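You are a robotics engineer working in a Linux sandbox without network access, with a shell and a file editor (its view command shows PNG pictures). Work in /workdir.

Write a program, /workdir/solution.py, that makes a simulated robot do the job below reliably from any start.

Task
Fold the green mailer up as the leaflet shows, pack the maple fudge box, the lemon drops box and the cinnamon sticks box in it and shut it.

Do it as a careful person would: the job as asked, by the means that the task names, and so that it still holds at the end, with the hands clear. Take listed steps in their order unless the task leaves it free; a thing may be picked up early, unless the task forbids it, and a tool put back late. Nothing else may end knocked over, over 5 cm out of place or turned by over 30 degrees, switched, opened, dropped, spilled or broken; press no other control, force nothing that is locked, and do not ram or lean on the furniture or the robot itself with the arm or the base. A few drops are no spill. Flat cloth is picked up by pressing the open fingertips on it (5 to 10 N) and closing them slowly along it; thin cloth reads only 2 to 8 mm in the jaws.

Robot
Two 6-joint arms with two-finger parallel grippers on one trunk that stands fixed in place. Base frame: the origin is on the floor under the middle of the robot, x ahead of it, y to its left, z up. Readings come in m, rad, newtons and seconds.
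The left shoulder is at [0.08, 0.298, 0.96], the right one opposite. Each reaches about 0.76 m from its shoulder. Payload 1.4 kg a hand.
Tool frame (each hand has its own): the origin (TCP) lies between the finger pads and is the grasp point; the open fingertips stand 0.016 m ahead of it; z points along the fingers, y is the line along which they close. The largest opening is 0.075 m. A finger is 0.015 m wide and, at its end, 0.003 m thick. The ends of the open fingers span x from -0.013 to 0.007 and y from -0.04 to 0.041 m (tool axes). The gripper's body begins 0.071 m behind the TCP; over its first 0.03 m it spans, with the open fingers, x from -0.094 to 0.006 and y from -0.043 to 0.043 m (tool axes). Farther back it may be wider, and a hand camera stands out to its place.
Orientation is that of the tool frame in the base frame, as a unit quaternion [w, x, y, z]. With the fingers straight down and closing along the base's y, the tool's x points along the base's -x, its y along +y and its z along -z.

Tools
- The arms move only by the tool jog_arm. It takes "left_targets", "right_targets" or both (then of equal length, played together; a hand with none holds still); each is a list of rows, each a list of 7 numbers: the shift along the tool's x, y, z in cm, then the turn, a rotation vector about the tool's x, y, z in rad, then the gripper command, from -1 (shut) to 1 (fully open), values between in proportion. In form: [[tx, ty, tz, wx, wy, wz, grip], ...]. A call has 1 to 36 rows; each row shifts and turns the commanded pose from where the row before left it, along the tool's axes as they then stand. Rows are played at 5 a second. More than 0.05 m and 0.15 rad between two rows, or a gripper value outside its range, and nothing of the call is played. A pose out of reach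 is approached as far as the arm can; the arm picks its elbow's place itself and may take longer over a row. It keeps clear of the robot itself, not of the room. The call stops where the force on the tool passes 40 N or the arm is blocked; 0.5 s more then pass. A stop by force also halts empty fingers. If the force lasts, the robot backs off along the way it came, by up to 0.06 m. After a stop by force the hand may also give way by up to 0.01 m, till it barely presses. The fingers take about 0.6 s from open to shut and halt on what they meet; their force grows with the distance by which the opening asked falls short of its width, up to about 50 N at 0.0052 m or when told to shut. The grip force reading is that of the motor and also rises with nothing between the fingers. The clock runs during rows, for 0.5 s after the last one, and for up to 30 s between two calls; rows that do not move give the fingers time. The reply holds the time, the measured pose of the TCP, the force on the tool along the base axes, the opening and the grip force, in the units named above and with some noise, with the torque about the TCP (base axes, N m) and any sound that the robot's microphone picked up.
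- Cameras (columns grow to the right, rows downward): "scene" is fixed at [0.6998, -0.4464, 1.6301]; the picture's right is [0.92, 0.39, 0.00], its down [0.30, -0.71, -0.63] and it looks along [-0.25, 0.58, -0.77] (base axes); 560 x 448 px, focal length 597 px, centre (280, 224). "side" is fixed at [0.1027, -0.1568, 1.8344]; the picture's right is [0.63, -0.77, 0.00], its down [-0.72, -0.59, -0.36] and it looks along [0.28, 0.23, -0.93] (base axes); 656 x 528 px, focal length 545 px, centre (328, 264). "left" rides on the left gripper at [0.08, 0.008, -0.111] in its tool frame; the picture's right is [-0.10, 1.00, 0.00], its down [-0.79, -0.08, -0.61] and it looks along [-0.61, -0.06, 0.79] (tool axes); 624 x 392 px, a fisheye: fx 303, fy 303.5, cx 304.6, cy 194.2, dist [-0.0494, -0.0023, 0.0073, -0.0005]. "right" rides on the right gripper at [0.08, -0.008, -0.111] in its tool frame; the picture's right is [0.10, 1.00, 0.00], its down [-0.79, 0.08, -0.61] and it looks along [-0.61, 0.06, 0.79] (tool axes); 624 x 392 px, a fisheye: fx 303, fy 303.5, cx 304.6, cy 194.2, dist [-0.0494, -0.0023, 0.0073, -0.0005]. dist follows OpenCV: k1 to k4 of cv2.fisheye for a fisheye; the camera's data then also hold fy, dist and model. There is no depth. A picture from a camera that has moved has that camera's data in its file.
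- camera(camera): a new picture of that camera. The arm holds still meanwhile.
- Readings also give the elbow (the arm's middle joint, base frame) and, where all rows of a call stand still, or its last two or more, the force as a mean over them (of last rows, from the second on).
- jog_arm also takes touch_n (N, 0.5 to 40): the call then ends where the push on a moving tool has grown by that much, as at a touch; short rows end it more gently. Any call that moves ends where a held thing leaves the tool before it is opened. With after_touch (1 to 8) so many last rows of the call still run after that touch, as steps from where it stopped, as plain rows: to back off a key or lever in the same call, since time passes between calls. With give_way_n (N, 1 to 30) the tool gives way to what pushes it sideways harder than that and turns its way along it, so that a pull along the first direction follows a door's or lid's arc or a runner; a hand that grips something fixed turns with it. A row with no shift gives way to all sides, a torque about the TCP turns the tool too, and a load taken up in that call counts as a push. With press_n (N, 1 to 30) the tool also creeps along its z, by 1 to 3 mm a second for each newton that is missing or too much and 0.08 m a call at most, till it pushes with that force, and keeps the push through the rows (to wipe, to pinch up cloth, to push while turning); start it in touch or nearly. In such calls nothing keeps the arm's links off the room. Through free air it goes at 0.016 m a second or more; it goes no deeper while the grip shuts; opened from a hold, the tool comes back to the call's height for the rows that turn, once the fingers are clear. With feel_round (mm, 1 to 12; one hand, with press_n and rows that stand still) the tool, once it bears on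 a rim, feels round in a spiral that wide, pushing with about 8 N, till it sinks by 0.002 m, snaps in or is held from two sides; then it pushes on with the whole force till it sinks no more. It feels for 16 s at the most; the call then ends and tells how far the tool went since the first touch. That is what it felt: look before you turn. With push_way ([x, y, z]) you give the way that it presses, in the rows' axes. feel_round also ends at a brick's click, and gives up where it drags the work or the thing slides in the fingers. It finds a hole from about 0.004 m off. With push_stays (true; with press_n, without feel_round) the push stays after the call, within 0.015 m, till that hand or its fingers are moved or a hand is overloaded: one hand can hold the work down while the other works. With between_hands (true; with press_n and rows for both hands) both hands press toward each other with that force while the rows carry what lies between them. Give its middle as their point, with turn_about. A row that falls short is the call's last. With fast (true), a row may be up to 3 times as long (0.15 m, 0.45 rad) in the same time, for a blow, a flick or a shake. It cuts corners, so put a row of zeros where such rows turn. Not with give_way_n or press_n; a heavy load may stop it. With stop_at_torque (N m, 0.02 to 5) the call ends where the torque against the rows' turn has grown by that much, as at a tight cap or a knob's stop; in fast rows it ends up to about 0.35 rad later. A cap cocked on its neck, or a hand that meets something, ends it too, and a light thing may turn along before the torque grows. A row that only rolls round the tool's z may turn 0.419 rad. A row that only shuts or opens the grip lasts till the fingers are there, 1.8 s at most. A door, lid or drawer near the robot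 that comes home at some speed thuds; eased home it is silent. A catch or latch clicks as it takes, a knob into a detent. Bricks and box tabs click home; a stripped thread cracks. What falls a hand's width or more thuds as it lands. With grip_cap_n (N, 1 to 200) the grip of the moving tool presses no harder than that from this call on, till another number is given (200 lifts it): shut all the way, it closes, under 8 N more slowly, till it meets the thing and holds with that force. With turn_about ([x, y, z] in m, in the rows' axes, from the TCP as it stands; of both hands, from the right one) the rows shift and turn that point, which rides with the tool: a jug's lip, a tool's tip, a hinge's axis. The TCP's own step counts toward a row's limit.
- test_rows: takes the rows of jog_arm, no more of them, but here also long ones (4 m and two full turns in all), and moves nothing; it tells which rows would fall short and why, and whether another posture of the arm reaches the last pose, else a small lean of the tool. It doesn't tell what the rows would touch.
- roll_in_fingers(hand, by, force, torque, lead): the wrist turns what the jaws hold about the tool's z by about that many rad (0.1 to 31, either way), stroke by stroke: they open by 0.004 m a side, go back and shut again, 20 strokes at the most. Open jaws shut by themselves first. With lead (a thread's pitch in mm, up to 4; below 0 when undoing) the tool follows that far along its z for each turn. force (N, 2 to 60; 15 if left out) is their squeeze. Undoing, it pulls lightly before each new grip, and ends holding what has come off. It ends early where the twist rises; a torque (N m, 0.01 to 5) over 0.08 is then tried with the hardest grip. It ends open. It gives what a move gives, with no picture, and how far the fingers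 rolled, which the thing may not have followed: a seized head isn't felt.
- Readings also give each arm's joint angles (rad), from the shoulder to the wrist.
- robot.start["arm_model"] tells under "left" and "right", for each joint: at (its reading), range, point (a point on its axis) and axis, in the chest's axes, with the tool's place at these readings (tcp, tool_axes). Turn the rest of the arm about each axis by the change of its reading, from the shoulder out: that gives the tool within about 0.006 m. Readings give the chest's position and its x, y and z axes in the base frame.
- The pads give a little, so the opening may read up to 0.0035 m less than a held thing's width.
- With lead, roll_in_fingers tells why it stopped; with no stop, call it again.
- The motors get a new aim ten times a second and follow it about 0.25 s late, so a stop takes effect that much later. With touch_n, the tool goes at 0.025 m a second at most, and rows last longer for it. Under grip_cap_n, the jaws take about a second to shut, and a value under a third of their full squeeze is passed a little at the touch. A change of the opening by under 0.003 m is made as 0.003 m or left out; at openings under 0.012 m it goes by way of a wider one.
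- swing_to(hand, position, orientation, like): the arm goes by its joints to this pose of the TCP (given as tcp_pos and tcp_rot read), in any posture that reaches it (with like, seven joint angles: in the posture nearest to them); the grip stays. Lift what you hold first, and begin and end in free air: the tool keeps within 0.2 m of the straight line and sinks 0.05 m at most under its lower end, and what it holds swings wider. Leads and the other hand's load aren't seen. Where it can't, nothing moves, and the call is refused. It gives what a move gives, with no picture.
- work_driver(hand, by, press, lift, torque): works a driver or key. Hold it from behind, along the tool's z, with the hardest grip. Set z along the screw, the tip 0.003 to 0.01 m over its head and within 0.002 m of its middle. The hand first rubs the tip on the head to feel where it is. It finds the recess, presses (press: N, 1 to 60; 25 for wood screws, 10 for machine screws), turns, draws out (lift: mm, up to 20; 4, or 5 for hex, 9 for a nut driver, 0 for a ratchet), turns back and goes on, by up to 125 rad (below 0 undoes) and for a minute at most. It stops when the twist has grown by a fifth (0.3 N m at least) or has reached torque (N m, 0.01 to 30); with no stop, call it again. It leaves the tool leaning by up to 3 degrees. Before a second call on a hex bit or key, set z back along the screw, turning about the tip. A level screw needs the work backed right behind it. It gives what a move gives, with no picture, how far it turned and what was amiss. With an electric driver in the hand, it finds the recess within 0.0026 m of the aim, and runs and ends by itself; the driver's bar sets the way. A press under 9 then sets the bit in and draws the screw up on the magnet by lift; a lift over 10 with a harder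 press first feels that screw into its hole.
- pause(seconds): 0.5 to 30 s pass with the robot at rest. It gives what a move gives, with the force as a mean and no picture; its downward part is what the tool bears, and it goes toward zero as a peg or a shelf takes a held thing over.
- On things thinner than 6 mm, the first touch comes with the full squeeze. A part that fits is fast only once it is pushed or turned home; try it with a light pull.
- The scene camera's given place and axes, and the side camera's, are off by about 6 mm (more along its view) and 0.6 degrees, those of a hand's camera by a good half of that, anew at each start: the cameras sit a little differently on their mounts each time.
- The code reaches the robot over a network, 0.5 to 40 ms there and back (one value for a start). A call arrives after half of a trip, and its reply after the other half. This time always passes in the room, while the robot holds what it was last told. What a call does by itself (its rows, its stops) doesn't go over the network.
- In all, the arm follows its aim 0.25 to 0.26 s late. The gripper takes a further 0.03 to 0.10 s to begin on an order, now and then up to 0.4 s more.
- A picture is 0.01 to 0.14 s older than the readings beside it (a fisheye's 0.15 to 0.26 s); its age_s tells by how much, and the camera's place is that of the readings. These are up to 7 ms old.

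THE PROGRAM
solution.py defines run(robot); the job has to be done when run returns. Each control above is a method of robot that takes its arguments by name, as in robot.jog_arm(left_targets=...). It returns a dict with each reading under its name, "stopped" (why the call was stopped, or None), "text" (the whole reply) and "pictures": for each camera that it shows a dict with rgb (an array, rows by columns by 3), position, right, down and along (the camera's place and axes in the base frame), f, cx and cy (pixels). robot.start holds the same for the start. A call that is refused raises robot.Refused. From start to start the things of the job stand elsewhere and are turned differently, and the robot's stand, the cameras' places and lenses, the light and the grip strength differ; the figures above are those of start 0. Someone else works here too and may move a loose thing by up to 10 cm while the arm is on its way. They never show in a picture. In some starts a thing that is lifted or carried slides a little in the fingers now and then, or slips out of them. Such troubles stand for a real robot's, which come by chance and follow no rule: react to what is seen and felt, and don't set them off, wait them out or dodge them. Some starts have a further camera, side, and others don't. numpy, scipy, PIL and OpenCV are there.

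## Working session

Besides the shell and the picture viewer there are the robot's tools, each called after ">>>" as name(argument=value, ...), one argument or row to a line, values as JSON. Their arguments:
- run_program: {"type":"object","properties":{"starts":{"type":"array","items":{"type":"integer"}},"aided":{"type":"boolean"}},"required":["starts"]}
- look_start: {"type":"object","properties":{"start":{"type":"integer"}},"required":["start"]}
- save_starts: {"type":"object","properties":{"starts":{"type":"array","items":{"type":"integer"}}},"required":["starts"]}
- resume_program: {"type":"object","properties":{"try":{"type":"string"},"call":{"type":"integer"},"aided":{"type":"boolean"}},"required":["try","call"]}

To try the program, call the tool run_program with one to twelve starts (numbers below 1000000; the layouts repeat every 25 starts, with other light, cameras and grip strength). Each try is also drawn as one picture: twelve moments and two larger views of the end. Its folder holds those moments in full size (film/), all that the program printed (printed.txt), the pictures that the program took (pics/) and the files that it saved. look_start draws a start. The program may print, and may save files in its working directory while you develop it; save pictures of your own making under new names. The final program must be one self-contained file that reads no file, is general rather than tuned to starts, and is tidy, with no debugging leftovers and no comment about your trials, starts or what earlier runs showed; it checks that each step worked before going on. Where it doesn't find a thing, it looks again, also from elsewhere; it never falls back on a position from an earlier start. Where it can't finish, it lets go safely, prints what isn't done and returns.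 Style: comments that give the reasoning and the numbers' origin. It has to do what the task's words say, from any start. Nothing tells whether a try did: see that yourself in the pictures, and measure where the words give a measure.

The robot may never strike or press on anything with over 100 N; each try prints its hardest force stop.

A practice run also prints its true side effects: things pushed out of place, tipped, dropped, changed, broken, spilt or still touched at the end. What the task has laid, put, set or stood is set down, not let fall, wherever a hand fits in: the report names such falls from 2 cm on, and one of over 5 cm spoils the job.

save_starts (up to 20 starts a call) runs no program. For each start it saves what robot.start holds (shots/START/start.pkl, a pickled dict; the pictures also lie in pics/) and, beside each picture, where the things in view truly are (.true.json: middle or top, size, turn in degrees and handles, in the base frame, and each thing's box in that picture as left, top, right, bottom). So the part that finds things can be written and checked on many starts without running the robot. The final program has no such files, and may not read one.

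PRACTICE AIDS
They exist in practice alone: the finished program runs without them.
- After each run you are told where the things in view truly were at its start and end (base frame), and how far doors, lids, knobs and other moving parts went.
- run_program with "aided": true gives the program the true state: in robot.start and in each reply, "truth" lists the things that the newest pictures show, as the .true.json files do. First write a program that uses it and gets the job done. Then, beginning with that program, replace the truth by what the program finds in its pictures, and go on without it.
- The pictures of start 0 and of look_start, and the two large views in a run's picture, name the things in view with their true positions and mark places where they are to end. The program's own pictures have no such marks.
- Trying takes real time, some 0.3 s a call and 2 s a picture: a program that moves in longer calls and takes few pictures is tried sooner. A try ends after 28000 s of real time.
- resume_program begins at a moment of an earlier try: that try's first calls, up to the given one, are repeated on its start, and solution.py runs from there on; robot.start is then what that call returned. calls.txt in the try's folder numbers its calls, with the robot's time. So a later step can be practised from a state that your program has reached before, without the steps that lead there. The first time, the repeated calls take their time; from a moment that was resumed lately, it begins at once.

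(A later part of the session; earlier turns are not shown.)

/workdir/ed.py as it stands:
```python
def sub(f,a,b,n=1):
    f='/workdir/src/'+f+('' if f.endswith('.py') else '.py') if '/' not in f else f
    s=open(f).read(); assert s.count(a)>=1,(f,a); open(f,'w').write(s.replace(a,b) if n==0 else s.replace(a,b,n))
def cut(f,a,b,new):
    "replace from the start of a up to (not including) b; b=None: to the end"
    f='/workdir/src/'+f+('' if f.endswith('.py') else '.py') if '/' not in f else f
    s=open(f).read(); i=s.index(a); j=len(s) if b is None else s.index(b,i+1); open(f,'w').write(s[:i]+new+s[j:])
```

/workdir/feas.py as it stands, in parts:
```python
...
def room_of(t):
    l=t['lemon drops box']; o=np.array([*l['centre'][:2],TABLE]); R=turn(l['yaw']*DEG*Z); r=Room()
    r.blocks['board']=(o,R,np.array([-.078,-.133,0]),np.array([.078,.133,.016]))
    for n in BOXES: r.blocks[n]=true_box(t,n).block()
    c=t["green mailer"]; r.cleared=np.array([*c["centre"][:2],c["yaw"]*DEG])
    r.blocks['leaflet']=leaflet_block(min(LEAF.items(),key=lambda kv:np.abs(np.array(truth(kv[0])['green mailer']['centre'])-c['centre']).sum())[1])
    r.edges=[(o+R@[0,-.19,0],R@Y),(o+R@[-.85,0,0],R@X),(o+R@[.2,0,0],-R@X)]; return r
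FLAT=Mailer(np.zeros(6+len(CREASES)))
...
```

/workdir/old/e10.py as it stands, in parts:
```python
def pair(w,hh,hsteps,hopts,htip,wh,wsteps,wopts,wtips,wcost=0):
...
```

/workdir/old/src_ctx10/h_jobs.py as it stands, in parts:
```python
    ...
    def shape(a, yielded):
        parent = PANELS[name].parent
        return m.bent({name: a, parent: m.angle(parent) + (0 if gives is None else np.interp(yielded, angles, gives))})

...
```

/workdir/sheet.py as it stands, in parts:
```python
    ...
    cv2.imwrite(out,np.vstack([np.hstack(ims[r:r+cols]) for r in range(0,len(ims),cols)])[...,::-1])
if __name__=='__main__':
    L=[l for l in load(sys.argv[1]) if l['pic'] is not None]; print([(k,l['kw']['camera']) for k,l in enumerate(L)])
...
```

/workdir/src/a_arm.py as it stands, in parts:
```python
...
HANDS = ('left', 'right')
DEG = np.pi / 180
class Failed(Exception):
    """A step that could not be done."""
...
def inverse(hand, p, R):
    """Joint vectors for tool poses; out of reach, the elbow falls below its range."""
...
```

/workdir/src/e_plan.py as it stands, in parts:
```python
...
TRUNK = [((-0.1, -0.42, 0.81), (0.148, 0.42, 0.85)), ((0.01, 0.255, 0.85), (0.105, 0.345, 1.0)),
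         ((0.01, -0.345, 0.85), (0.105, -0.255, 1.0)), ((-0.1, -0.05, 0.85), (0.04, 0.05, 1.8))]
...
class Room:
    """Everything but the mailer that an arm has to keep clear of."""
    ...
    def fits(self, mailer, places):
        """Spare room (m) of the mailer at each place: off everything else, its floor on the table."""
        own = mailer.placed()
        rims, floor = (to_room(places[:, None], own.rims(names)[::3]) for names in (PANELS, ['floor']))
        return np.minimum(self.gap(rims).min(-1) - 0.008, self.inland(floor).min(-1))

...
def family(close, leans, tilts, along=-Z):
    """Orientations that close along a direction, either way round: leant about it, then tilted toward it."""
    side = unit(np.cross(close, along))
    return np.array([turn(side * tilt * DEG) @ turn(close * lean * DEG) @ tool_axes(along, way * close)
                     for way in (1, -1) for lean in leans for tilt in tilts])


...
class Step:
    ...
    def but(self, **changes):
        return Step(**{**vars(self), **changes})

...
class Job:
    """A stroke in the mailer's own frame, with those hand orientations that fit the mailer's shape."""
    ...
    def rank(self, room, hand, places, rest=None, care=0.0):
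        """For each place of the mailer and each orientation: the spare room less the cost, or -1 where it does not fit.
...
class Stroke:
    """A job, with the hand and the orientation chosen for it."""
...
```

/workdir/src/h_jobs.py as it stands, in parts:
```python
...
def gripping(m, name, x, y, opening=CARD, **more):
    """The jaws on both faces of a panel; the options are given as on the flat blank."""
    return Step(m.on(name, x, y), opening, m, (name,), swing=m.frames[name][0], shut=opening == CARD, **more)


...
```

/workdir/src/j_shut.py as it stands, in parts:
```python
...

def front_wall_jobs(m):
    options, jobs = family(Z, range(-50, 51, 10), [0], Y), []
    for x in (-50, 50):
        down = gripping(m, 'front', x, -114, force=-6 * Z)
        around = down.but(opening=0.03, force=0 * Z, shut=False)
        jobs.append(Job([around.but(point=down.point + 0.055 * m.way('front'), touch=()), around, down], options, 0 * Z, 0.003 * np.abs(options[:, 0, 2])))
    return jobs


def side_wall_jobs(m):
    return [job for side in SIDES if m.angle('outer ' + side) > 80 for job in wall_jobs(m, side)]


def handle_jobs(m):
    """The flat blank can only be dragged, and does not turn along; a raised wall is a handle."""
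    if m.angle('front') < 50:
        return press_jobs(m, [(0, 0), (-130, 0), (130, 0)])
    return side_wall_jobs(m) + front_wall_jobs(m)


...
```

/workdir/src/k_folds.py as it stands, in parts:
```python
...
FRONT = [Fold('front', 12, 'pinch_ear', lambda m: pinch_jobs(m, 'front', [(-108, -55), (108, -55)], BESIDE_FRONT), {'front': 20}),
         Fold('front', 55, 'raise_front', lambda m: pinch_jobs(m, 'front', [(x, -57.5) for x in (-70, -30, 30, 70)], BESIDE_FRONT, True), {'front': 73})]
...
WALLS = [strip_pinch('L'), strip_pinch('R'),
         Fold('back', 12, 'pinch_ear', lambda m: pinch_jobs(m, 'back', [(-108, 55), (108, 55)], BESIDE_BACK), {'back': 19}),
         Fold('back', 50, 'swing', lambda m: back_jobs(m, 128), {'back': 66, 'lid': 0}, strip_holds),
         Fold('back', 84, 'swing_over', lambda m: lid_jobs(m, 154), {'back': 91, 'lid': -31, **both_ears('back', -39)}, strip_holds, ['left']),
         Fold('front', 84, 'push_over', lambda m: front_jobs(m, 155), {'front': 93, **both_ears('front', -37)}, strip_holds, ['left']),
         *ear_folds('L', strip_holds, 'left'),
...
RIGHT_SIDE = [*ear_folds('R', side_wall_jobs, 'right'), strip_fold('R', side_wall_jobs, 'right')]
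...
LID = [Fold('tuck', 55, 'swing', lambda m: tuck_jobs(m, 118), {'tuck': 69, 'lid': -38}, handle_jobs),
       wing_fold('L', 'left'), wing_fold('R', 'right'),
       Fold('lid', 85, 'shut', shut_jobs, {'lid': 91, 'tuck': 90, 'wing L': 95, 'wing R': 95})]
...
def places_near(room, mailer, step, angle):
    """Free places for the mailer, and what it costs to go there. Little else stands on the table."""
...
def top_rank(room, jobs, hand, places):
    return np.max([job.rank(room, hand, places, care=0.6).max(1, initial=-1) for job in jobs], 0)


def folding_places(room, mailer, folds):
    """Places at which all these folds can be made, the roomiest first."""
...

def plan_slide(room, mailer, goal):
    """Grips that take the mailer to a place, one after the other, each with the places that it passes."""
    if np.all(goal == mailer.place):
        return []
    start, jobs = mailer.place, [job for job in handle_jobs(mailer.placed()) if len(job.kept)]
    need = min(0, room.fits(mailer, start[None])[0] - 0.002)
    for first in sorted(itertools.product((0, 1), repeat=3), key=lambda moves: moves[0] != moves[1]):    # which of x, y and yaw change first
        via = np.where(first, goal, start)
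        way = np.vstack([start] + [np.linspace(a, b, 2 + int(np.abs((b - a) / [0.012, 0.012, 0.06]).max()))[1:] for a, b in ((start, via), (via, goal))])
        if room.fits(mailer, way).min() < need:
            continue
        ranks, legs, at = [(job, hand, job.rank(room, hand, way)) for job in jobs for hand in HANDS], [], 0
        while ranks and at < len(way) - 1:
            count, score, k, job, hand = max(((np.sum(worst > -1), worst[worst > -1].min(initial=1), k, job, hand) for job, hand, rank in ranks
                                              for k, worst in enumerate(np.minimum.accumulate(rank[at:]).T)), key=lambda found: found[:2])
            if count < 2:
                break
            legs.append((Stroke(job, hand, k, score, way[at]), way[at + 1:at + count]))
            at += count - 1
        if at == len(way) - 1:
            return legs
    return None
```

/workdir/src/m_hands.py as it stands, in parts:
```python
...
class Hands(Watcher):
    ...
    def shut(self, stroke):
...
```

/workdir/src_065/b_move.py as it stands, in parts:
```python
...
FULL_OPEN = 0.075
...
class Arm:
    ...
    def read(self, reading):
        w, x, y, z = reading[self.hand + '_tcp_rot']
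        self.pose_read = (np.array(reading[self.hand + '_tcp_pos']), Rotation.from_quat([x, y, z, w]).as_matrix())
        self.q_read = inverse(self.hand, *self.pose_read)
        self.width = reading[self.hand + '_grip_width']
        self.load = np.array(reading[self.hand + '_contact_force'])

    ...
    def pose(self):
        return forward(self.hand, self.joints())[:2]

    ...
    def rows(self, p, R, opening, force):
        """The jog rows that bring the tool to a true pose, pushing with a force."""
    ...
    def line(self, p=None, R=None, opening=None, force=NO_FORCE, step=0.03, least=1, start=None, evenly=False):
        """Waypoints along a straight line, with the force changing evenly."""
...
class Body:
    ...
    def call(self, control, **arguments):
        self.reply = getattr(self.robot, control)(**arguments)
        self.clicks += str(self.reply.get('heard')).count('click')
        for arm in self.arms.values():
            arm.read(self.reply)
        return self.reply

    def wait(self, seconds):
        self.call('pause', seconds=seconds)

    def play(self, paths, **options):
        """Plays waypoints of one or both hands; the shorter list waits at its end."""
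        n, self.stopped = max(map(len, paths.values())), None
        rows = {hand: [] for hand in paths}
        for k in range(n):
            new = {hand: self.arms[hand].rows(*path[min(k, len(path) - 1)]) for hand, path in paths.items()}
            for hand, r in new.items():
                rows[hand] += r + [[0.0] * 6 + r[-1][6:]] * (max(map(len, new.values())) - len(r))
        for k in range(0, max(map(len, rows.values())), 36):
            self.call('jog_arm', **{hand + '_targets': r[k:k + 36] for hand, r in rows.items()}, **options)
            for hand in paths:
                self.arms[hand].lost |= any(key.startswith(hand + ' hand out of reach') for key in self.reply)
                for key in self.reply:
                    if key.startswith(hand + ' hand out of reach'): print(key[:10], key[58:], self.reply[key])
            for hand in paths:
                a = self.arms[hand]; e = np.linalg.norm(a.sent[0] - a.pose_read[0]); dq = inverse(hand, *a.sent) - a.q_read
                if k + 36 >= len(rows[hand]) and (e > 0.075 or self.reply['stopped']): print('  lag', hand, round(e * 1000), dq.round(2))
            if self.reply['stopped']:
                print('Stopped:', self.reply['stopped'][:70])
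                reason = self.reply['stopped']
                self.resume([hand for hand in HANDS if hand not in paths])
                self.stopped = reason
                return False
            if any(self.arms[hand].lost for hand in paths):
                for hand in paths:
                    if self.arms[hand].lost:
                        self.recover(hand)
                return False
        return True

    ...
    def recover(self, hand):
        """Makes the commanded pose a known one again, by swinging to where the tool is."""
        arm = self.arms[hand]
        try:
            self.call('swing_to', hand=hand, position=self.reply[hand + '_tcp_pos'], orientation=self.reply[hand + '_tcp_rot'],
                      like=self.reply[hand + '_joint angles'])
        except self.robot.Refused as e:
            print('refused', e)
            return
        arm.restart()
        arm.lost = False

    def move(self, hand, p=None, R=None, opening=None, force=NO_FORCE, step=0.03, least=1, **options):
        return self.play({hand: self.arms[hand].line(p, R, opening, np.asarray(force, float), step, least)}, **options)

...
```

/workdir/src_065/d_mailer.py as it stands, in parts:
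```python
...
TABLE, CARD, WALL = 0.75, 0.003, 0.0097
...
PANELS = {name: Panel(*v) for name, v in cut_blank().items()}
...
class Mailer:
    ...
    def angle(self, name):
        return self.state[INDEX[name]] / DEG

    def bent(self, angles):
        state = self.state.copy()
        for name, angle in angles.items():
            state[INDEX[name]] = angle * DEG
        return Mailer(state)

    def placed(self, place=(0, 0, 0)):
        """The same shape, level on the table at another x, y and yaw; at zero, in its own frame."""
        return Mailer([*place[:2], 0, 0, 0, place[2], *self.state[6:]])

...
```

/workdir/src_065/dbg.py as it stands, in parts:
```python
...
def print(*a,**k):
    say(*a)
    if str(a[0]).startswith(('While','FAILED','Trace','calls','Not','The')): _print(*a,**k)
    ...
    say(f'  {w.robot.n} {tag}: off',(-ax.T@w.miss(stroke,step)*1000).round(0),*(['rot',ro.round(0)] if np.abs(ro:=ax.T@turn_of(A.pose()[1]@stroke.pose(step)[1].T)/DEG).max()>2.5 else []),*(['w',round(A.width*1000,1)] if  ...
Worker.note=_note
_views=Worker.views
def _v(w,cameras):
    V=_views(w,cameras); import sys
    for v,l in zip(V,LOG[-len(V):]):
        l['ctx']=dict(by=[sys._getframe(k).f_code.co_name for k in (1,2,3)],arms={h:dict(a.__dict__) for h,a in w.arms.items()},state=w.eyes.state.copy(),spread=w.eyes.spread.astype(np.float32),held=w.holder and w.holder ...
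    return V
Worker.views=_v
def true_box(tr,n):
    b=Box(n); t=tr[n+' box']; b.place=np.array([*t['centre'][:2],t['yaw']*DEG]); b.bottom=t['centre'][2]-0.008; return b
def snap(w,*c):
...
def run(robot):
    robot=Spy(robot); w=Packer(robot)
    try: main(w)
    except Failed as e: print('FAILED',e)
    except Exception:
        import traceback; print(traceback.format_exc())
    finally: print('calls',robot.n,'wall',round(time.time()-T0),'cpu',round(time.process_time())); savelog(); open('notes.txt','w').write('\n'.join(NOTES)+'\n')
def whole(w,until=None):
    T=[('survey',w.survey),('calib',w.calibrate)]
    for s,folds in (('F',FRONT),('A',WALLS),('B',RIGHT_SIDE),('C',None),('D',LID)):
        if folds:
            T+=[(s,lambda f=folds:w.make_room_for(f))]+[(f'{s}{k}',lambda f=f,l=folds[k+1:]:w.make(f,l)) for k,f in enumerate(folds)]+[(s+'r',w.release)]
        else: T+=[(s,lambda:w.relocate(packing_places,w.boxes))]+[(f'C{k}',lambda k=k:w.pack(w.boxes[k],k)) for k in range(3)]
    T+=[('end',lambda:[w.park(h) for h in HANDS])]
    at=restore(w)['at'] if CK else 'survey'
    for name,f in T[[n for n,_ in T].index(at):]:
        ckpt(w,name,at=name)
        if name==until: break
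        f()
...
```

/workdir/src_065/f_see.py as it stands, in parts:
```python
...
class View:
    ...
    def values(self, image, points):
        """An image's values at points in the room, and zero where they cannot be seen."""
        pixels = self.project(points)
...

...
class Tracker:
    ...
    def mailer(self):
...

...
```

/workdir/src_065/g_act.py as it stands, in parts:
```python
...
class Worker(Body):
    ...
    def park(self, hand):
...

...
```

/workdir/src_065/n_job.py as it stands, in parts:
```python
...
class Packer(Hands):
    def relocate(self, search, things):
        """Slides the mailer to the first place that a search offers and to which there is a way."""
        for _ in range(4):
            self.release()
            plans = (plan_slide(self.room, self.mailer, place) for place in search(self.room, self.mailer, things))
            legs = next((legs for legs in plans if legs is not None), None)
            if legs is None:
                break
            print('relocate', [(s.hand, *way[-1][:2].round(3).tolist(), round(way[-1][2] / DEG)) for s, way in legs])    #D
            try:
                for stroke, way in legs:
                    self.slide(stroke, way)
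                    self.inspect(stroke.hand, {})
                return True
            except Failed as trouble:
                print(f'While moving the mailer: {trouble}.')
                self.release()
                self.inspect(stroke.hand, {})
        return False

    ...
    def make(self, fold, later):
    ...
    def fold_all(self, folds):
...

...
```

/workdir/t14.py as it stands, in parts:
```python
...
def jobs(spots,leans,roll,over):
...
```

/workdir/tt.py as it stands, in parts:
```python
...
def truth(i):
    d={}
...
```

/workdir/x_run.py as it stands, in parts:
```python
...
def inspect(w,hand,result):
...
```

```bash
cd /workdir; cat > t30.py <<'E'
from feas import *
for i,P in ((13,[.30,.17,-17]),(19,[.30,.15,-41]),(2,[.24,.21,-25]),(0,None)):
    t=truth(i); r=room_of(t); m=FLAT.placed(np.r_[P[:2],r.cleared[2]] if P else r.cleared).bent({'front':73})
    places,cost=places_near(r,m,.02,8); shape=m.placed(); ok=[]; print(i,len(places),'edge',[(p[:2].round(2),w[:2].round(2)) for p,w in r.edges[:1]])
    for f in WALLS:
        sc=np.max([top_rank(r,f.jobs(shape),h,places) for h in f.hands],0); ok.append(sc>-1); shape=shape.bent(f.result)
        Q=places[ok[-1]]; print('  ',f.name,f.act,ok[-1].sum(),np.all(ok,0).sum(),(Q.min(0)*[1,1,1/DEG]).round(2) if len(Q) else '',(Q.max(0)*[1,1,1/DEG]).round(2) if len(Q) else '')
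E
OMP_NUM_THREADS=1 python t30.py
```

```text
13 816 edge [(array([0.4, -0.21]), array([0.71, 0.71]))]
   inner L pinch 33 33 [0.26 0.15 -105] [0.32 0.27 -81]
   inner R pinch 179 12 [0.22 0.09 -97] [0.38 0.41 71]
   back pinch_ear 105 12 [0.24 0.03 -105] [0.46 0.27 55]
   back swing 52 12 [0.24 0.13 -105] [0.32 0.27 -81]
   back swing_over 353 12 [0.24 -0.01 -105] [0.46 0.27 71]
   front push_over 744 8 [0.22 -0.01 -105] [0.44 0.41 71]
   back ear L push 3 3 [0.3 0.17 -89] [0.3 0.19 -81]
   front ear L push 111 0 [0.28 0.05 -105] [0.44 0.27 71]
   back nudge 207 0 [0.24 -0.01 -105] [0.46 0.27 71]
   front nudge 791 0 [0.22 -0.01 -105] [0.46 0.41 71]
   outer L roll_strip 22 0 [0.26 0.17 -97] [0.32 0.27 -81]
19 629 edge [(array([0.4, -0.21]), array([0.71, 0.71]))]
   inner L pinch 48 48 [0.26 0.13 -121] [0.32 0.29 -81]
   inner R pinch 212 16 [0.22 0.09 -105] [0.38 0.31 47]
   back pinch_ear 137 14 [0.24 0.03 -121] [0.46 0.29 47]
   back swing 72 14 [0.24 0.09 -121] [0.32 0.29 -73]
   back swing_over 245 14 [0.24 -0.03 -121] [0.46 0.29 47]
   front push_over 493 10 [0.22 -0.01 -113] [0.44 0.29 47]
   back ear L push 4 4 [0.3 0.15 -89] [0.3 0.19 -81]
   front ear L push 58 0 [0.28 0.05 -121] [0.44 0.27 47]
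   back nudge 161 0 [0.24 -0.03 -121] [0.46 0.29 47]
   front nudge 577 0 [0.22 -0.01 -121] [0.46 0.33 47]
   outer L roll_strip 29 0 [0.26 0.17 -105] [0.32 0.27 -89]
2 2496 edge [(array([0.37, -0.17]), array([0.71, 0.71]))]
   inner L pinch 527 527 [0.24 -0.01 -113] [0.48 0.27 -33]
   inner R pinch 377 67 [0.22 0.03 -113] [0.38 0.33 47]
   back pinch_ear 295 2 [0.22 0.01 -113] [0.46 0.37 63]
   back swing 279 2 [0.22 0.07 -113] [0.46 0.33 15]
   back swing_over 764 2 [0.22 -0.01 -113] [0.48 0.33 63]
   front push_over 1192 0 [0.22 -0.03 -113] [0.48 0.33 63]
   back ear L push 315 0 [0.28 -0.01 -113] [0.46 0.19 -57]
   front ear L push 450 0 [0.24 -0.01 -113] [0.48 0.33 63]
   back nudge 1249 0 [0.22 -0.03 -113] [0.48 0.39 63]
   front nudge 1607 0 [0.22 -0.01 -113] [0.48 0.45 63]
   outer L roll_strip 144 0 [0.22 -0.01 -113] [0.46 0.31 -65]
0 1351 edge [(array([0.47, -0.13]), array([0.71, 0.71]))]
   inner L pinch 256 256 [0.2 0.17 -124] [0.46 0.51 4]
   inner R pinch 865 150 [0.2 0.13 -124] [0.42 0.51 52]
   back pinch_ear 756 150 [0.2 0.07 -124] [0.5 0.51 52]
   back swing 245 94 [0.24 0.11 -124] [0.52 0.47 52]
   back swing_over 581 94 [0.2 0.07 -124] [0.52 0.51 52]
   front push_over 1114 85 [0.2 0.05 -124] [0.5 0.51 52]
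   back ear L push 87 28 [0.24 0.17 -116] [0.36 0.51 -4]
   front ear L push 363 12 [0.22 0.07 -124] [0.5 0.51 52]
   back nudge 638 12 [0.2 0.05 -124] [0.5 0.51 52]
   front nudge 949 12 [0.2 0.05 -124] [0.52 0.51 52]
   outer L roll_strip 110 12 [0.24 0.19 -108] [0.38 0.51 -12]
```

```bash
cd /workdir; cat > top.py <<'E'
from feas import *
def px(p): return (int(250-p[1]*420),int(400-p[0]*420))
def draw(r,ms,label=''):
    im=np.full((420,470,3),255,np.uint8)
    for lo,hi in TRUNK: cv2.rectangle(im,px(lo),px(hi),(120,120,120),1)
    for o,R,lo,hi in r.blocks.values():
        pts=np.array([px(o+R@np.array(c)) for c in itertools.product(*zip(lo,hi))]); cv2.polylines(im,[cv2.convexHull(pts)],True,(200,100,0),1)
    for p,w in r.edges: a=np.cross(w,Z); cv2.line(im,px(p-2*a),px(p+2*a),(150,80,40),1)
    for m,c in zip(ms,[(0,150,0),(255,0,0),(0,0,255),(255,0,255)]):
        for n,P in PANELS.items(): R,t=m.frames[n]; cv2.polylines(im,[np.array([px(t+R@q) for q in P.corners])],True,c,1)
    cv2.putText(im,label,(5,15),0,.5,(0,0,0)); return im
if __name__=='__main__':
    ims=[]
    for i,G in ((13,[.30,.19,-89]),(15,[.33,.22,-94]),(19,[.30,.19,-89]),(2,[.33,.15,-94]),(0,[.34,.25,-92]),(7,[.34,.2,-92])):
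        r=room_of(truth(i)); m=FLAT.placed(r.cleared); ims.append(draw(r,[m,m.placed(np.array(G)*[1,1,DEG]).bent({'front':73})],str(i)))
    cv2.imwrite('v/s.png',np.vstack([np.hstack(ims[:3]),np.hstack(ims[3:])])[...,::-1])
E
python top.py
```

```text
(no output)
```

View /workdir/v/s.png

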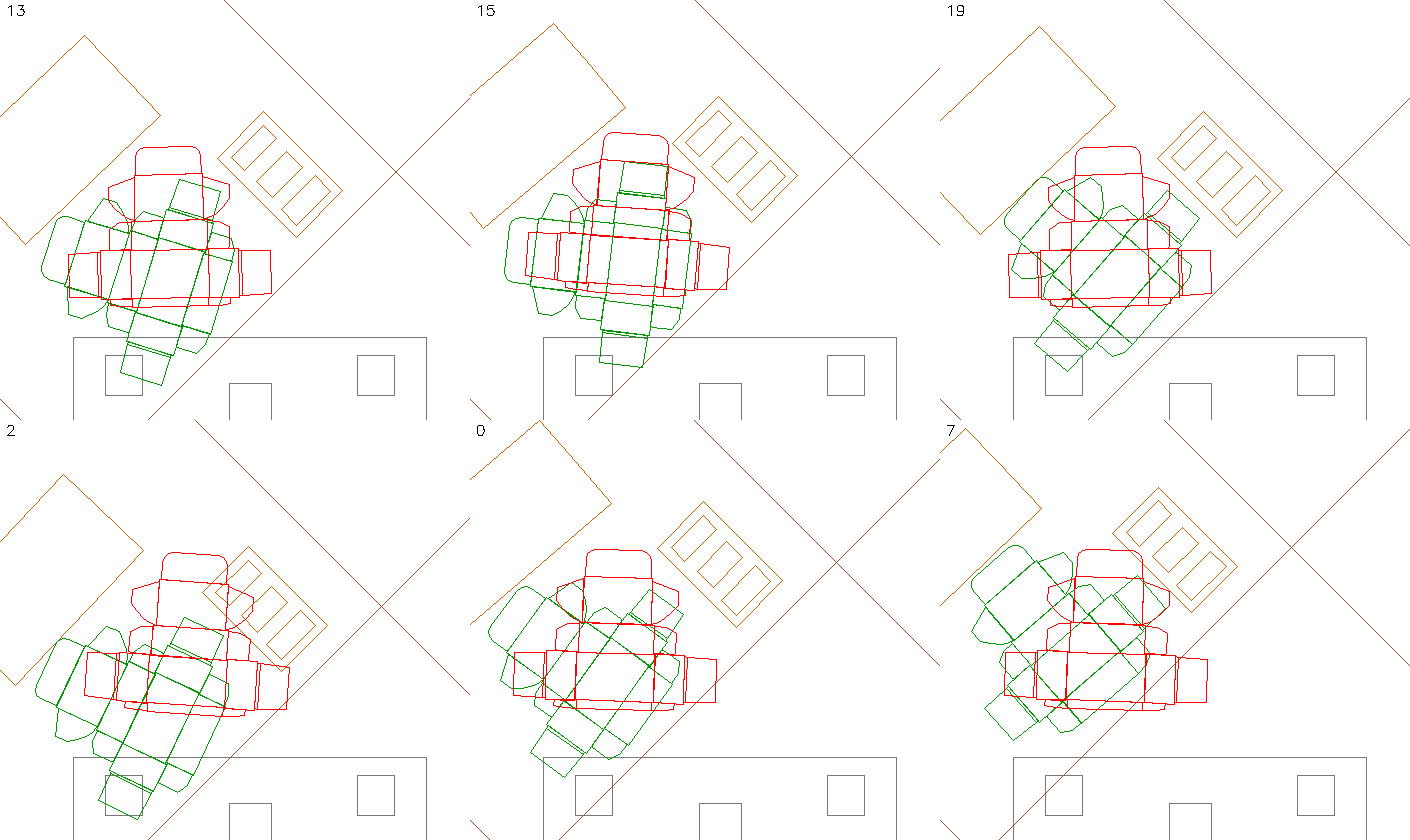

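```bash
cd /workdir; python - <<'E'
from ed import *
s=open('src/k_folds.py').read()
s=s[:s.index('def plan_slide')]+'''def free_ways(room, mailer, goal):
    """Short and roomy ways for the mailer: straight, or a shift, the turn and another shift."""
    start = mailer.place
    spots = np.vstack([start[:2], goal[:2], (start + goal)[:2] / 2 + np.mgrid[-5:6, -5:6].reshape(2, -1).T * 0.02])
    need, found = min(0, room.fits(mailer, start[None])[0] - 0.002), []
    for corners in [[start, goal]] + [[start, np.r_[spot, start[2]], np.r_[spot, goal[2]], goal] for spot in spots]:
        way = np.vstack([start] + [np.linspace(a, b, 1 + int(np.ceil(np.abs((b - a) / [0.012, 0.012, 0.06]).max())))[1:] for a, b in zip(corners, corners[1:])])
        if room.fits(mailer, way[::4]).min() > need and (spare := room.fits(mailer, way)).min() > need:
            found.append((len(way) + 500 * np.maximum(0.01 - spare, 0).sum(), way))
    return [way for _, way in sorted(found, key=lambda pair: pair[0])[:4]]


def plan_slide(room, mailer, goal):
    """Grips that take the mailer to a place, one after the other, each with the places that it passes."""
    if np.all(goal == mailer.place):
        return []
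    jobs = [job for job in handle_jobs(mailer.placed()) if len(job.kept)]
    for way in free_ways(room, mailer, goal):
        ranks, legs, at = [(job, hand, job.rank(room, hand, way)) for job in jobs for hand in HANDS], [], 0
        while ranks and at < len(way) - 1:
            count, score, k, job, hand = max(((np.sum(worst > -1), worst[worst > -1].min(initial=1), k, job, hand) for job, hand, rank in ranks
                                              for k, worst in enumerate(np.minimum.accumulate(rank[at:]).T)), key=lambda found: found[:2])
            if count < 2:
                break
            legs.append((Stroke(job, hand, k, score, way[at]), way[at + 1:at + count]))
            at += count - 1
        if at == len(way) - 1:
            return legs
    return None
'''
open('src/k_folds.py','w').write(s)
E
(OMP_NUM_THREADS=1 python t6.py 13 7 18 > t6a.txt 2>&1 &) ; OMP_NUM_THREADS=1 python t6.py 15 19 20 > t6b.txt 2>&1; sleep 20; cat t6a.txt t6b.txt
```

```text
13 (0.28,0.19,-17) | F (0.30,0.17,-17)L l12l2 1s | A FAIL l12l12 (0.33,0.20,-94)Ln1 l9r10l9l8 (0.33,0.08,-94)L l-0l-4l1l6l6 34s | B (0.33,0.18,-86)L r2r3r7 3s | C (0.25,0.10,-86)Lr4r6l4 25s | D (0.31,0.12,-94)L r11l6r6l9 25s
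7 (0.39,0.27,-49) | F (0.31,0.25,-49)L l12l2 1s | A (0.35,0.27,-89)L l12l12l9r-1l2l10l-0l-3l10l10l6 7s | B (0.35,0.23,-81)Ln2 r2r4 (0.37,0.23,-65)L r3 7s | C (0.37,0.27,-65)Ll5*l0l3 16s | D (0.31,0.25,-81)L r11l6r6l9 22s
18 (0.29,0.15,-52) | F (0.29,0.15,-52)L l12l2 1s | A FAIL l12l12 (0.33,0.14,-94)L l9r10l9l8l-0l-3l11l10l7 46s | B (0.35,0.14,-86)L r2r4r7 4s | C (0.31,0.14,-42)Lr4r5l4 21s | D (0.35,0.08,-74)L l11l9r6l9 22s
15 (0.32,0.21,-7) | F  l12l2 1s | A FAIL l12l12 (0.33,0.22,-94)L l9r10l9l8l-3l-3l11l10l3 35s | B (0.33,0.20,-78)L r2r4r7 3s | C (0.25,0.16,-78)Lr3l4l4 21s | D (0.31,0.16,-94)L r11l6r6l9 22s
19 (0.28,0.17,-41) | F (0.30,0.15,-41)L l12l2 1s | A FAIL l12l12 (0.33,0.22,-102)k3Ln1 l9r10l9l10 (0.35,0.14,-86)L l-0l-3l12l10l7 41s | B (0.33,0.18,-86)L r2r3r7 4s | C (0.25,0.10,-86)Lr4r6l4 28s | D (0.31,0.12,-94)L r11l6r6l9 23s
20 (0.32,0.16,-16) | F  l12l2 1s | A (0.34,0.16,-88)k1L l12l12l9r10l9l8l-0l-3l12l10l3 9s | B  r2r4r7 4s | C (0.34,0.12,-44)Lr4r5l4 21s | D (0.36,0.10,-68)L l11l9r6l9 21s
```

```bash
cd /workdir; cat > t30.py <<'E'
from top import *
ims=[]
for i,P in ((18,[.293,.15,-52]),(13,[.30,.17,-17]),(15,[.323,.206,-7])):
    t=truth(i); r=room_of(t); m=FLAT.placed(np.r_[P[:2],r.cleared[2]]).bent({'front':73})
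    for n in (11,6,1):
        L=list(folding_places(r,m,WALLS[:n])); print(i,n,len(L),[(p*[1,1,1/DEG]).round(2) for p in L[:3]],[len(free_ways(r,m,p)) for p in L[:8]])
    g=L[0]; way=np.linspace(m.place,g,12); print((r.fits(m,way)*1000).round())
    for k in r.blocks:
        q=Room(); q.edges=r.edges; q.blocks={k:r.blocks[k]}; print('  ',k,(q.fits(m,way)*1000).round())
    W=free_ways(r,m,g)
    if W:
        for job in handle_jobs(m.placed()):
            for h in HANDS: print(h,(job.rank(r,h,W[0]).max(1)*1000).round())
E
OMP_NUM_THREADS=1 python t30.py
```

```text
18 11 2 [array([0.33, 0.15, -92]), array([0.31, 0.17, -100])] [4, 1]
18 6 25 [array([0.33, 0.19, -100]), array([0.33, 0.15, -92]), array([0.31, 0.17, -100])] [2, 4, 1, 4, 1, 1, 1, 3]
18 1 40 [array([0.31, 0.15, -84]), array([0.31, 0.13, -84]), array([0.33, 0.13, -84])] [4, 4, 4, 4, 4, 4, 4, 3]
[0 2 2 -1 -2 -2 -2 -1 0 3 6 10]
   board [0 2 6 11 17 24 31 38 46 46 40 35]
   maple fudge [0 2 6 11 17 24 31 38 46 54 62 69]
   lemon drops [0 2 6 11 17 24 31 38 46 54 62 69]
   cinnamon sticks [0 2 6 11 17 24 31 38 46 54 62 60]
   leaflet [0 2 2 -1 -2 -2 -2 -1 0 3 6 10]
left [-1000 -1000 -1000 -1000 -1000 -1000 -1000 -1000 -1000 -1000 -1000 -1000 -1000 -1000 -1000]
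right [-1000 -1000 -1000 -1000 -1000 -1000 -1000 -1000 -1000 -1000 -1000 -1000 -1000 -1000 -1000]
left [7 9 9 9 9 9 7 7 2 1 -1000 -1000 -1000 -1000 -1000]
right [8 10 10 10 8 8 6 3 0 -1000 -1000 -1000 -1000 -1000 -1000]
13 11 0 [] []
13 6 8 [array([0.32, 0.21, -97]), array([0.32, 0.19, -89]), array([0.3, 0.19, -89])] [0, 0, 0, 0, 0, 0, 0, 0]
13 1 33 [array([0.3, 0.17, -89]), array([0.3, 0.19, -89]), array([0.32, 0.19, -89])] [0, 0, 0, 0, 0, 0, 0, 0]
[0 -4 -7 -8 -7 -7 -8 -7 -5 3 10 3]
   board [0 0 -1 -1 0 1 7 12 18 20 10 3]
   maple fudge [0 0 -1 -1 0 1 7 16 27 40 53 65]
   lemon drops [0 0 -1 -1 0 1 7 16 27 40 53 41]
   cinnamon sticks [0 0 -1 -1 0 1 7 16 27 40 37 32]
   leaflet [0 -4 -7 -8 -7 -7 -8 -7 -5 3 16 30]
15 11 0 [] []
15 6 18 [array([0.34, 0.23, -95]), array([0.32, 0.25, -95]), array([0.32, 0.23, -95])] [0, 0, 0, 0, 1, 0, 1, 0]
15 1 38 [array([0.32, 0.21, -87]), array([0.3, 0.21, -87]), array([0.3, 0.23, -87])] [0, 1, 0, 0, 1, 0, 0, 0]
[18 7 -5 -9 -11 -11 -10 -11 -11 -8 -2 12]
   board [18 12 9 9 11 15 18 19 23 31 23 14]
   maple fudge [18 12 9 9 11 15 22 31 42 54 63 77]
   lemon drops [18 12 9 9 11 15 22 31 42 56 71 50]
   cinnamon sticks [18 12 9 9 11 15 22 31 42 56 49 41]
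   leaflet [18 7 -5 -9 -11 -11 -10 -11 -11 -8 -2 12]
```

```bash
cd /workdir; python - <<'E'
from ed import *
sub('k_folds.py',"    need, found = min(0, room.fits(mailer, start[None])[0] - 0.002), []\n","    need, found = min(-0.008, room.fits(mailer, start[None])[0] - 0.002), []    # on the way, the card may use up its margin\n")
cut('j_shut.py',"def front_wall_jobs","def side_wall_jobs",'''def front_wall_jobs(m):
    """A wall that still leans out may be bent upright by the grip, which keeps the hand off the trunk."""
    options, jobs, now = family(Z, range(-50, 51, 10), [0], Y), [], m.angle('front')
    for x, bend in itertools.product((-50, 50), {0, max(0, 92 - now) * (now < 82)}):
        down = gripping(m.bent({'front': now + bend}), 'front', x, -114, force=-6 * Z)
        around = down.but(opening=0.03 + 0.0016 * bend, force=0 * Z, shut=False, mailer=m)
        jobs.append(Job([around.but(point=down.point + 0.055 * down.mailer.way('front'), touch=()), around, down], options, 0 * Z,
                        0.003 * np.abs(options[:, 0, 2]) + 0.0002 * bend))
    return jobs


''')
E
(OMP_NUM_THREADS=1 python t6.py 13 18 > t6a.txt 2>&1 &) ; OMP_NUM_THREADS=1 python t6.py 15 19 > t6b.txt 2>&1; sleep 15; cat t6a.txt t6b.txt
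```

```text
13 (0.28,0.19,-17) | F (0.30,0.17,-17)L l12l2 1s | A (0.30,0.19,-89)k2Ln6 l12l12l9r10l9l-2l-0 (0.36,0.23,-81)L l-3l12l10l7 18s | B (0.36,0.17,-89)L r2r4r7 4s | C (0.28,0.09,-89)Lr4r6l4 27s | D (0.32,0.11,-97)L r11l6r6l9 26s
18 (0.29,0.15,-52) | F (0.29,0.15,-52)L l12l2 1s | A (0.33,0.15,-92)R l12l12l9r10l9l8l-0l-3l12l10l7 9s | B (0.35,0.15,-84)L r2r4r7 6s | C (0.31,0.11,-40)Lr4r5l4 26s | D (0.29,0.19,-88)L l4l2r0l9 31s
15 (0.32,0.21,-7) | F  l12l2 1s | A (0.32,0.25,-95)k1Ln6 l12l12l9r10l9l7 (0.36,0.19,-87)L l-0l-3l12l10l7 18s | B (0.32,0.21,-79)L r2r4r7 5s | C (0.32,0.13,-35)Lr4l2l4 25s | D (0.30,0.17,-91)R r11l5r6l9 26s
19 (0.28,0.17,-41) | F (0.30,0.15,-41)L l12l2 1s | A (0.30,0.19,-89)k2Rn6 l12l10l9r10l9l-2l-1 (0.36,0.21,-81)L l-3l12l10l7 18s | B (0.36,0.17,-89)L r2r4r7 5s | C (0.28,0.09,-89)Lr4r6l4 26s | D (0.32,0.11,-97)L r11l6r6l9 28s
```

```bash
cd /workdir; cat >> src/n_job.py <<'E'

    def shut_lid(self):
        self.fold_all(LID)
        for hand in HANDS:
            self.park(hand)
        self.wait(3)    # a lid that is not held by its tuck comes up again
        self.inspect(HANDS[0], {'lid': self.mailer.angle('lid')})
        self.make(LID[-1], [])

    def hands_off(self):
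        """Lets go of everything and takes both hands away."""
        for act in (self.release, *(functools.partial(step, hand) for step in (self.lower_load, self.park) for hand in HANDS)):
            try:
                act()
            except Failed as trouble:
                print(f'While taking the hands away: {trouble}.')


def run(robot):
    packer = Packer(robot)
    steps = [('finding the things', packer.survey), ('calibrating the hands', packer.calibrate),
             ('raising the front wall', lambda: packer.fold_all(FRONT)), ('folding the walls', lambda: packer.fold_all(WALLS)),
             ('folding the right side', lambda: packer.fold_all(RIGHT_SIDE)), ('packing the boxes', packer.pack_all), ('shutting the lid', packer.shut_lid)]
    try:
        while steps:
            steps[0][1]()
            del steps[0]
        print('The mailer is folded, packed and shut.')
    except Failed as trouble:
        print(f'Stopped, since {trouble}. Not done: {", ".join(name for name, _ in steps)}.')
    packer.hands_off()
E
cat >> src/m_hands.py <<'E'

    def lower_load(self, hand):
        """Sets a box that is still in the jaws down on whatever lies under it."""
        arm = self.arms[hand]
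        if arm.carried is not None:
            p, R = arm.pose()
            self.move(hand, p + (TABLE - (p + arm.carried @ R.T)[:, 2].min()) * Z, R, step=0.005, touch_n=6)
            self.move(hand, opening=FULL_OPEN, least=4)
            self.move(hand, p + 0.02 * Z, R, step=0.01)
            arm.carried = None
E
python - <<'E'
from ed import *
sub('b_move.py',"        self.reply = getattr(self.robot, control)(**arguments)\n","""        try:
            self.reply = getattr(self.robot, control)(**arguments)
        except self.robot.Refused as reason:
            raise Failed(f'{control} was refused ({reason})') from reason
""")
sub('b_move.py',"""        except self.robot.Refused as e:
            print('refused', e)
            return
""","""        except Failed as trouble:
            print('refused', trouble)    #D
            return    # the arm stays marked, and is tried again before its next way
""")
sub('b_move.py',"""                for key in self.reply:
                    if key.startswith(hand + ' hand out of reach'): print(key[:10], key[58:], self.reply[key])
            for hand in paths:
                a = self.arms[hand]; e = np.linalg.norm(a.sent[0] - a.pose_read[0]); dq = inverse(hand, *a.sent) - a.q_read
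                if k + 36 >= len(rows[hand]) and (e > 0.075 or self.reply['stopped']): print('  lag', hand, round(e * 1000), dq.round(2))
            if self.reply['stopped']:
                print('Stopped:', self.reply['stopped'][:70])
""","""            self.played(paths)    #D
            if self.reply['stopped']:
""")
sub('dbg.py',"Worker.note=_note\n","""Worker.note=_note
def _played(w,paths):
    for key in w.reply:
        if 'hand out of reach' in key: print(key[:10], key[58:], w.reply[key])
    for hand in paths:
        a = w.arms[hand]; e = np.linalg.norm(a.sent[0] - a.pose_read[0]); dq = inverse(hand, *a.sent) - a.q_read
        if w.reply['stopped']: print('  lag', hand, round(e * 1000), dq.round(2))
    if w.reply['stopped']: print('Stopped:', w.reply['stopped'][:70])
Body.played=_played
""")
sub('dbg.py',"    T+=[('end',lambda:[w.park(h) for h in HANDS])]\n","    T+=[('end',lambda:[[w.park(h) for h in HANDS],w.wait(3),w.inspect('left',{'lid':w.mailer.angle('lid')}),w.make(LID[-1],[]),print('The END')])]\n")
sub('dbg.py',"    finally: print('calls'","    finally:\n        try: w.hands_off()\n        except Exception:\n            import traceback; print(traceback.format_exc())\n        print('calls'")
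E
python lint.py; sh mk.sh x_run.py
```

```text
unknown self attrs {'__dict__', 'aimed', 'judged'}
unused globals ['Panel', 'VERBOSE', 'cmp', 'run', 'sync', 'true_box', 'whole']
unused methods ['__getattr__', 'ang', 'fold_all', 'frame', 'pack_all']
unused attrs []
```

>>> run_program(
  starts=[30,29,42,33,28,34,50,38,40,43,32,36],
  aided=true,
)

```text
start 30: the program ran to its end; ended at 72 s after 34 calls; force stops 0; side effects: none; picture: runs/066_start30/film.png
truly, at the start (base frame, m): green mailer middle [0.312, 0.151, 0.751], turned -65.0 degrees; maple fudge box middle [0.51, -0.168, 0.774], turned -45.0 degrees; green mailer inside top [0.316, 0.152, 0.753], turned -65.0 degrees; lemon drops box middle [0.573, -0.106, 0.774], turned -45.0 degrees; cinnamon sticks box middle [0.635, -0.044, 0.774], turned -45.0 degrees; green mailer front wall middle [0.229, 0.112, 0.751], turned to 0.0 degrees (shut 90.0, open 0.0); green mailer back wall middle [0.395, 0.19, 0.751], turned to -0.0 degrees (shut 90.0, open 0.0); green mailer left outer wall middle [0.257, 0.267, 0.751], turned to -0.0 degrees (shut 90.0, open 0.0); green mailer left front ear middle [0.181, 0.216, 0.751], turned to -0.0 degrees (shut 90.0, open 0.0); green mailer right outer wall middle [0.367, 0.034, 0.751], turned to -0.0 degrees (shut 90.0, open 0.0); green mailer right front ear middle [0.279, 0.008, 0.751], turned to -0.0 degrees (shut 90.0, open 0.0); green mailer left back ear middle [0.345, 0.293, 0.751], turned to 0.0 degrees (shut 90.0, open 0.0); green mailer right back ear middle [0.443, 0.085, 0.751], turned to 0.0 degrees (shut 90.0, open 0.0); green mailer left wall top middle [0.24, 0.303, 0.751], turned to 0.0 degrees (shut 90.0, open 0.0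); green mailer right wall top middle [0.383, -0.001, 0.751], turned to 0.0 degrees (shut 90.0, open 0.0); green mailer right inner wall middle [0.4, -0.036, 0.751], turned to 0.0 degrees (shut 90.0, open 0.0)
truly, at the end (base frame, m): green mailer middle [0.312, 0.151, 0.751], turned -65.0 degrees; maple fudge box middle [0.51, -0.168, 0.774], turned -45.0 degrees; green mailer inside top [0.316, 0.152, 0.753], turned -65.0 degrees; lemon drops box middle [0.573, -0.106, 0.774], turned -45.0 degrees; cinnamon sticks box middle [0.635, -0.044, 0.774], turned -45.0 degrees; green mailer left inner wall middle [0.224, 0.337, 0.751], turned to 0.0 degrees (shut 90.0, open 0.0); green mailer left wall top middle [0.24, 0.303, 0.751], turned to 0.0 degrees (shut 90.0, open 0.0); green mailer left outer wall middle [0.257, 0.267, 0.751], turned to -0.0 degrees (shut 90.0, open 0.0); green mailer left back ear middle [0.345, 0.293, 0.751], turned to 0.0 degrees (shut 90.0, open 0.0); green mailer left lid wing middle [0.43, 0.326, 0.751], turned to 0.0 degrees (shut 90.0, open 0.0); green mailer left front ear middle [0.181, 0.216, 0.751], turned to -0.0 degrees (shut 90.0, open 0.0)
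truly, parts that move: green mailer front wall turns from 90 (shut) to 0 (open) degrees: 0 at the start, 0 to 0 on the way, 0 at the end; green mailer back wall turns from 90 (shut) to 0 (open) degrees: -0 at the start, -0 to -0 on the way, -0 at the end; green mailer left outer wall turns from 90 (shut) to 0 (open) degrees: -0 at the start, -0 to -0 on the way, -0 at the end; green mailer left front ear turns from 90 (shut) to 0 (open) degrees: -0 at the start, -0 to -0 on the way, -0 at the end; green mailer right outer wall turns from 90 (shut) to 0 (open) degrees: -0 at the start, -0 to -0 on the way, -0 at the end; green mailer right front ear turns from 90 (shut) to 0 (open) degrees: -0 at the start, -0 to -0 on the way, -0 at the end; green mailer left back ear turns from 90 (shut) to 0 (open) degrees: 0 at the start, 0 to 0 on the way, 0 at the end; green mailer right back ear turns from 90 (shut) to 0 (open) degrees: 0 at the start, 0 to 0 on the way, 0 at the end
FAILED the right arm was stopped on its way
calls 34 wall 81 cpu 4

start 29: the program ran to its end; ended at 1482 s after 1073 calls; force stops 0; side effects: none; picture: runs/066_start29/film.png
truly, at the start (base frame, m): green mailer middle [0.417, -0.141, 0.751], turned -80.0 degrees; maple fudge box middle [0.342, -0.53, 0.774], turned -90.0 degrees; green mailer inside top [0.421, -0.141, 0.753], turned -80.0 degrees; lemon drops box middle [0.43, -0.53, 0.774], turned -90.0 degrees; cinnamon sticks box middle [0.518, -0.53, 0.774], turned -90.0 degrees; green mailer left front ear middle [0.308, -0.043, 0.751], turned to -0.0 degrees (shut 90.0, open 0.0); green mailer left wall top middle [0.388, 0.024, 0.751], turned to 0.0 degrees (shut 90.0, open 0.0); green mailer left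 outer wall middle [0.395, -0.014, 0.751], turned to -0.0 degrees (shut 90.0, open 0.0); green mailer left inner wall middle [0.382, 0.062, 0.751], turned to 0.0 degrees (shut 90.0, open 0.0); green mailer front wall middle [0.327, -0.157, 0.751], turned to 0.0 degrees (shut 90.0, open 0.0); green mailer left back ear middle [0.487, -0.012, 0.751], turned to 0.0 degrees (shut 90.0, open 0.0); green mailer right front ear middle [0.347, -0.27, 0.751], turned to -0.0 degrees (shut 90.0, open 0.0); presents board middle [0.43, -0.53, 0.758], turned -90.0 degrees; green mailer right inner wall middle [0.452, -0.344, 0.751], turned to 0.0 degrees (shut 90.0, open 0.0); green mailer back wall middle [0.508, -0.126, 0.751], turned to -0.0 degrees (shut 90.0, open 0.0); green mailer right wall top middle [0.446, -0.307, 0.751], turned to 0.0 degrees (shut 90.0, open 0.0)
truly, at the end (base frame, m): blue gym shorts middle [0.47, 0.498, 0.785], its own corners (two of the hem, then the upper outer ends) [[0.501, 0.541, 0.755], [0.403, 0.521, 0.755], [0.404, 0.559, 0.774], [0.48, 0.608, 0.756]], the middle of its top edge [0.384, 0.496, 0.807], 21% lying open; presents board middle [0.43, -0.53, 0.758], turned -90.0 degrees; shallow washing basket middle [0.46, 0.49, 0.772], turned 0.0 degrees
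truly, parts that move: green mailer left front ear turns from 90 (shut) to 0 (open) degrees: -0 at the start, -71.8 to 145.2 on the way, 89.5 at the end; green mailer left wall top turns from 90 (shut) to 0 (open) degrees: 0 at the start, -5.8 to 94.8 on the way, 80.9 at the end; green mailer left outer wall turns from 90 (shut) to 0 (open) degrees: -0 at the start, -1.4 to 90.4 on the way, 89.7 at the end; green mailer left inner wall turns from 90 (shut) to 0 (open) degrees: 0 at the start, 0 to 109.3 on the way, 98.4 at the end; green mailer front wall turns from 90 (shut) to 0 (open) degrees: 0 at the start, 0 to 160.8 on the way, 89.3 at the end; green mailer left back ear turns from 90 (shut) to 0 (open) degrees: 0 at the start, -76.4 to 139.7 on the way, 89.5 at the end; green mailer right front ear turns from 90 (shut) to 0 (open) degrees: -0 at the start, -71.8 to 162.8 on the way, 89.5 at the end; green mailer right inner wall turns from 90 (shut) to 0 (open) degrees: 0 at the start, 0 to 111.1 on the way, 99.3 at the end
While folding the front: the edge has slipped out of the pinch.
The END
calls 1073 wall 1619 cpu 93

start 42: the program ran to its end; ended at 1134 s after 833 calls; force stops 2, the hardest at 40 N; side effects: none; picture: runs/066_start42/film.png
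truly, at the start (base frame, m): green mailer middle [0.339, 0.254, 0.751], turned -68.0 degrees; maple fudge box middle [0.581, -0.098, 0.774], turned -45.0 degrees; green mailer inside top [0.343, 0.256, 0.753], turned -68.0 degrees; lemon drops box middle [0.643, -0.035, 0.774], turned -45.0 degrees; cinnamon sticks box middle [0.706, 0.027, 0.774], turned -45.0 degrees; green mailer front wall middle [0.255, 0.219, 0.751], turned to 0.0 degrees (shut 90.0, open 0.0); green mailer right outer wall middle [0.389, 0.135, 0.751], turned to -0.0 degrees (shut 90.0, open 0.0); green mailer back wall middle [0.425, 0.289, 0.751], turned to -0.0 degrees (shut 90.0, open 0.0); green mailer right front ear middle [0.3, 0.113, 0.751], turned to -0.0 degrees (shut 90.0, open 0.0); green mailer right back ear middle [0.467, 0.182, 0.751], turned to 0.0 degrees (shut 90.0, open 0.0); green mailer right wall top middle [0.404, 0.099, 0.751], turned to 0.0 degrees (shut 90.0, open 0.0); green mailer left outer wall middle [0.29, 0.373, 0.751], turned to -0.0 degrees (shut 90.0, open 0.0); green mailer left front ear middle [0.212, 0.326, 0.751], turned to -0.0 degrees (shut 90.0, open 0.0); green mailer left back ear middle [0.379, 0.395, 0.751], turned to 0.0 degrees (shut 90.0, open 0.0); green mailer right inner wall middle [0.418, 0.064, 0.751], turned to 0.0 degrees (shut 90.0, open 0.0); green mailer left wall top middle [0.275, 0.409, 0.751], turned to 0.0 degrees (shut 90.0, open 0.0)
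truly, at the end (base frame, m): green mailer middle [0.345, 0.256, 0.751], turned -81.0 degrees; maple fudge box middle [0.344, 0.255, 0.761], turned -81.0 degrees; green mailer inside top [0.349, 0.257, 0.753], turned -81.0 degrees; lemon drops box middle [0.658, -0.025, 0.793], turned -27.0 degrees; cinnamon sticks box middle [0.706, 0.027, 0.774], turned -45.0 degrees; green mailer left lid wing middle [0.414, 0.377, 0.868], turned to 0.9 degrees (shut 90.0, open 0.0); green mailer left wall top middle [0.331, 0.345, 0.823], turned to 80.1 degrees (shut 90.0, open 0.0); green mailer left outer wall middle [0.331, 0.349, 0.787], turned to 89.7 degrees (shut 90.0, open 0.0); green mailer left inner wall middle [0.332, 0.342, 0.789], turned to 99.2 degrees (shut 90.0, open 0.0); green mailer tuck flap middle [0.479, 0.277, 0.941], turned to -0.2 degrees (shut 90.0, open 0.0); green mailer lid middle [0.432, 0.27, 0.869], turned to -32.2 degrees (shut 90.0, open 0.0); green mailer front wall middle [0.29, 0.247, 0.787], turned to 90.1 degrees (shut 90.0, open 0.0); green mailer back wall middle [0.402, 0.265, 0.787], turned to 89.2 degrees (shut 90.0, open 0.0); green mailer right wall top middle [0.36, 0.167, 0.823], turned to 81.0 degrees (shut 90.0, open 0.0); green mailer right lid wing middle [0.449, 0.163, 0.868], turned to -0.3 degrees (shut 90.0, open 0.0)
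truly, parts that move: green mailer front wall turns from 90 (shut) to 0 (open) degrees: 0 at the start, 0 to 160.6 on the way, 90.1 at the end; green mailer right outer wall turns from 90 (shut) to 0 (open) degrees: -0 at the start, -3.1 to 90.4 on the way, 89.7 at the end; green mailer back wall turns from 90 (shut) to 0 (open) degrees: -0 at the start, -0.1 to 104.9 on the way, 89.2 at the end; green mailer right front ear turns from 90 (shut) to 0 (open) degrees: -0 at the start, -70.3 to 153.9 on the way, 89.5 at the end; green mailer right back ear turns from 90 (shut) to 0 (open) degrees: 0 at the start, -70.3 to 160 on the way, 89.5 at the end; green mailer right wall top turns from 90 (shut) to 0 (open) degrees: 0 at the start, -5.8 to 98 on the way, 81 at the end; green mailer left outer wall turns from 90 (shut) to 0 (open) degrees: -0 at the start, -2.7 to 90.4 on the way, 89.7 at the end; green mailer left front ear turns from 90 (shut) to 0 (open) degrees: -0 at the start, -70.3 to 149.8 on the way, 89.5 at the end
While packing the lemon drops box: it is not in the jaws.
FAILED the lemon drops box is not in the mailer
calls 833 wall 1222 cpu 79

start 33: the program ran to its end; ended at 1684 s after 1235 calls; force stops 3, the hardest at 40 N; side effects: none; picture: runs/066_start33/film.png
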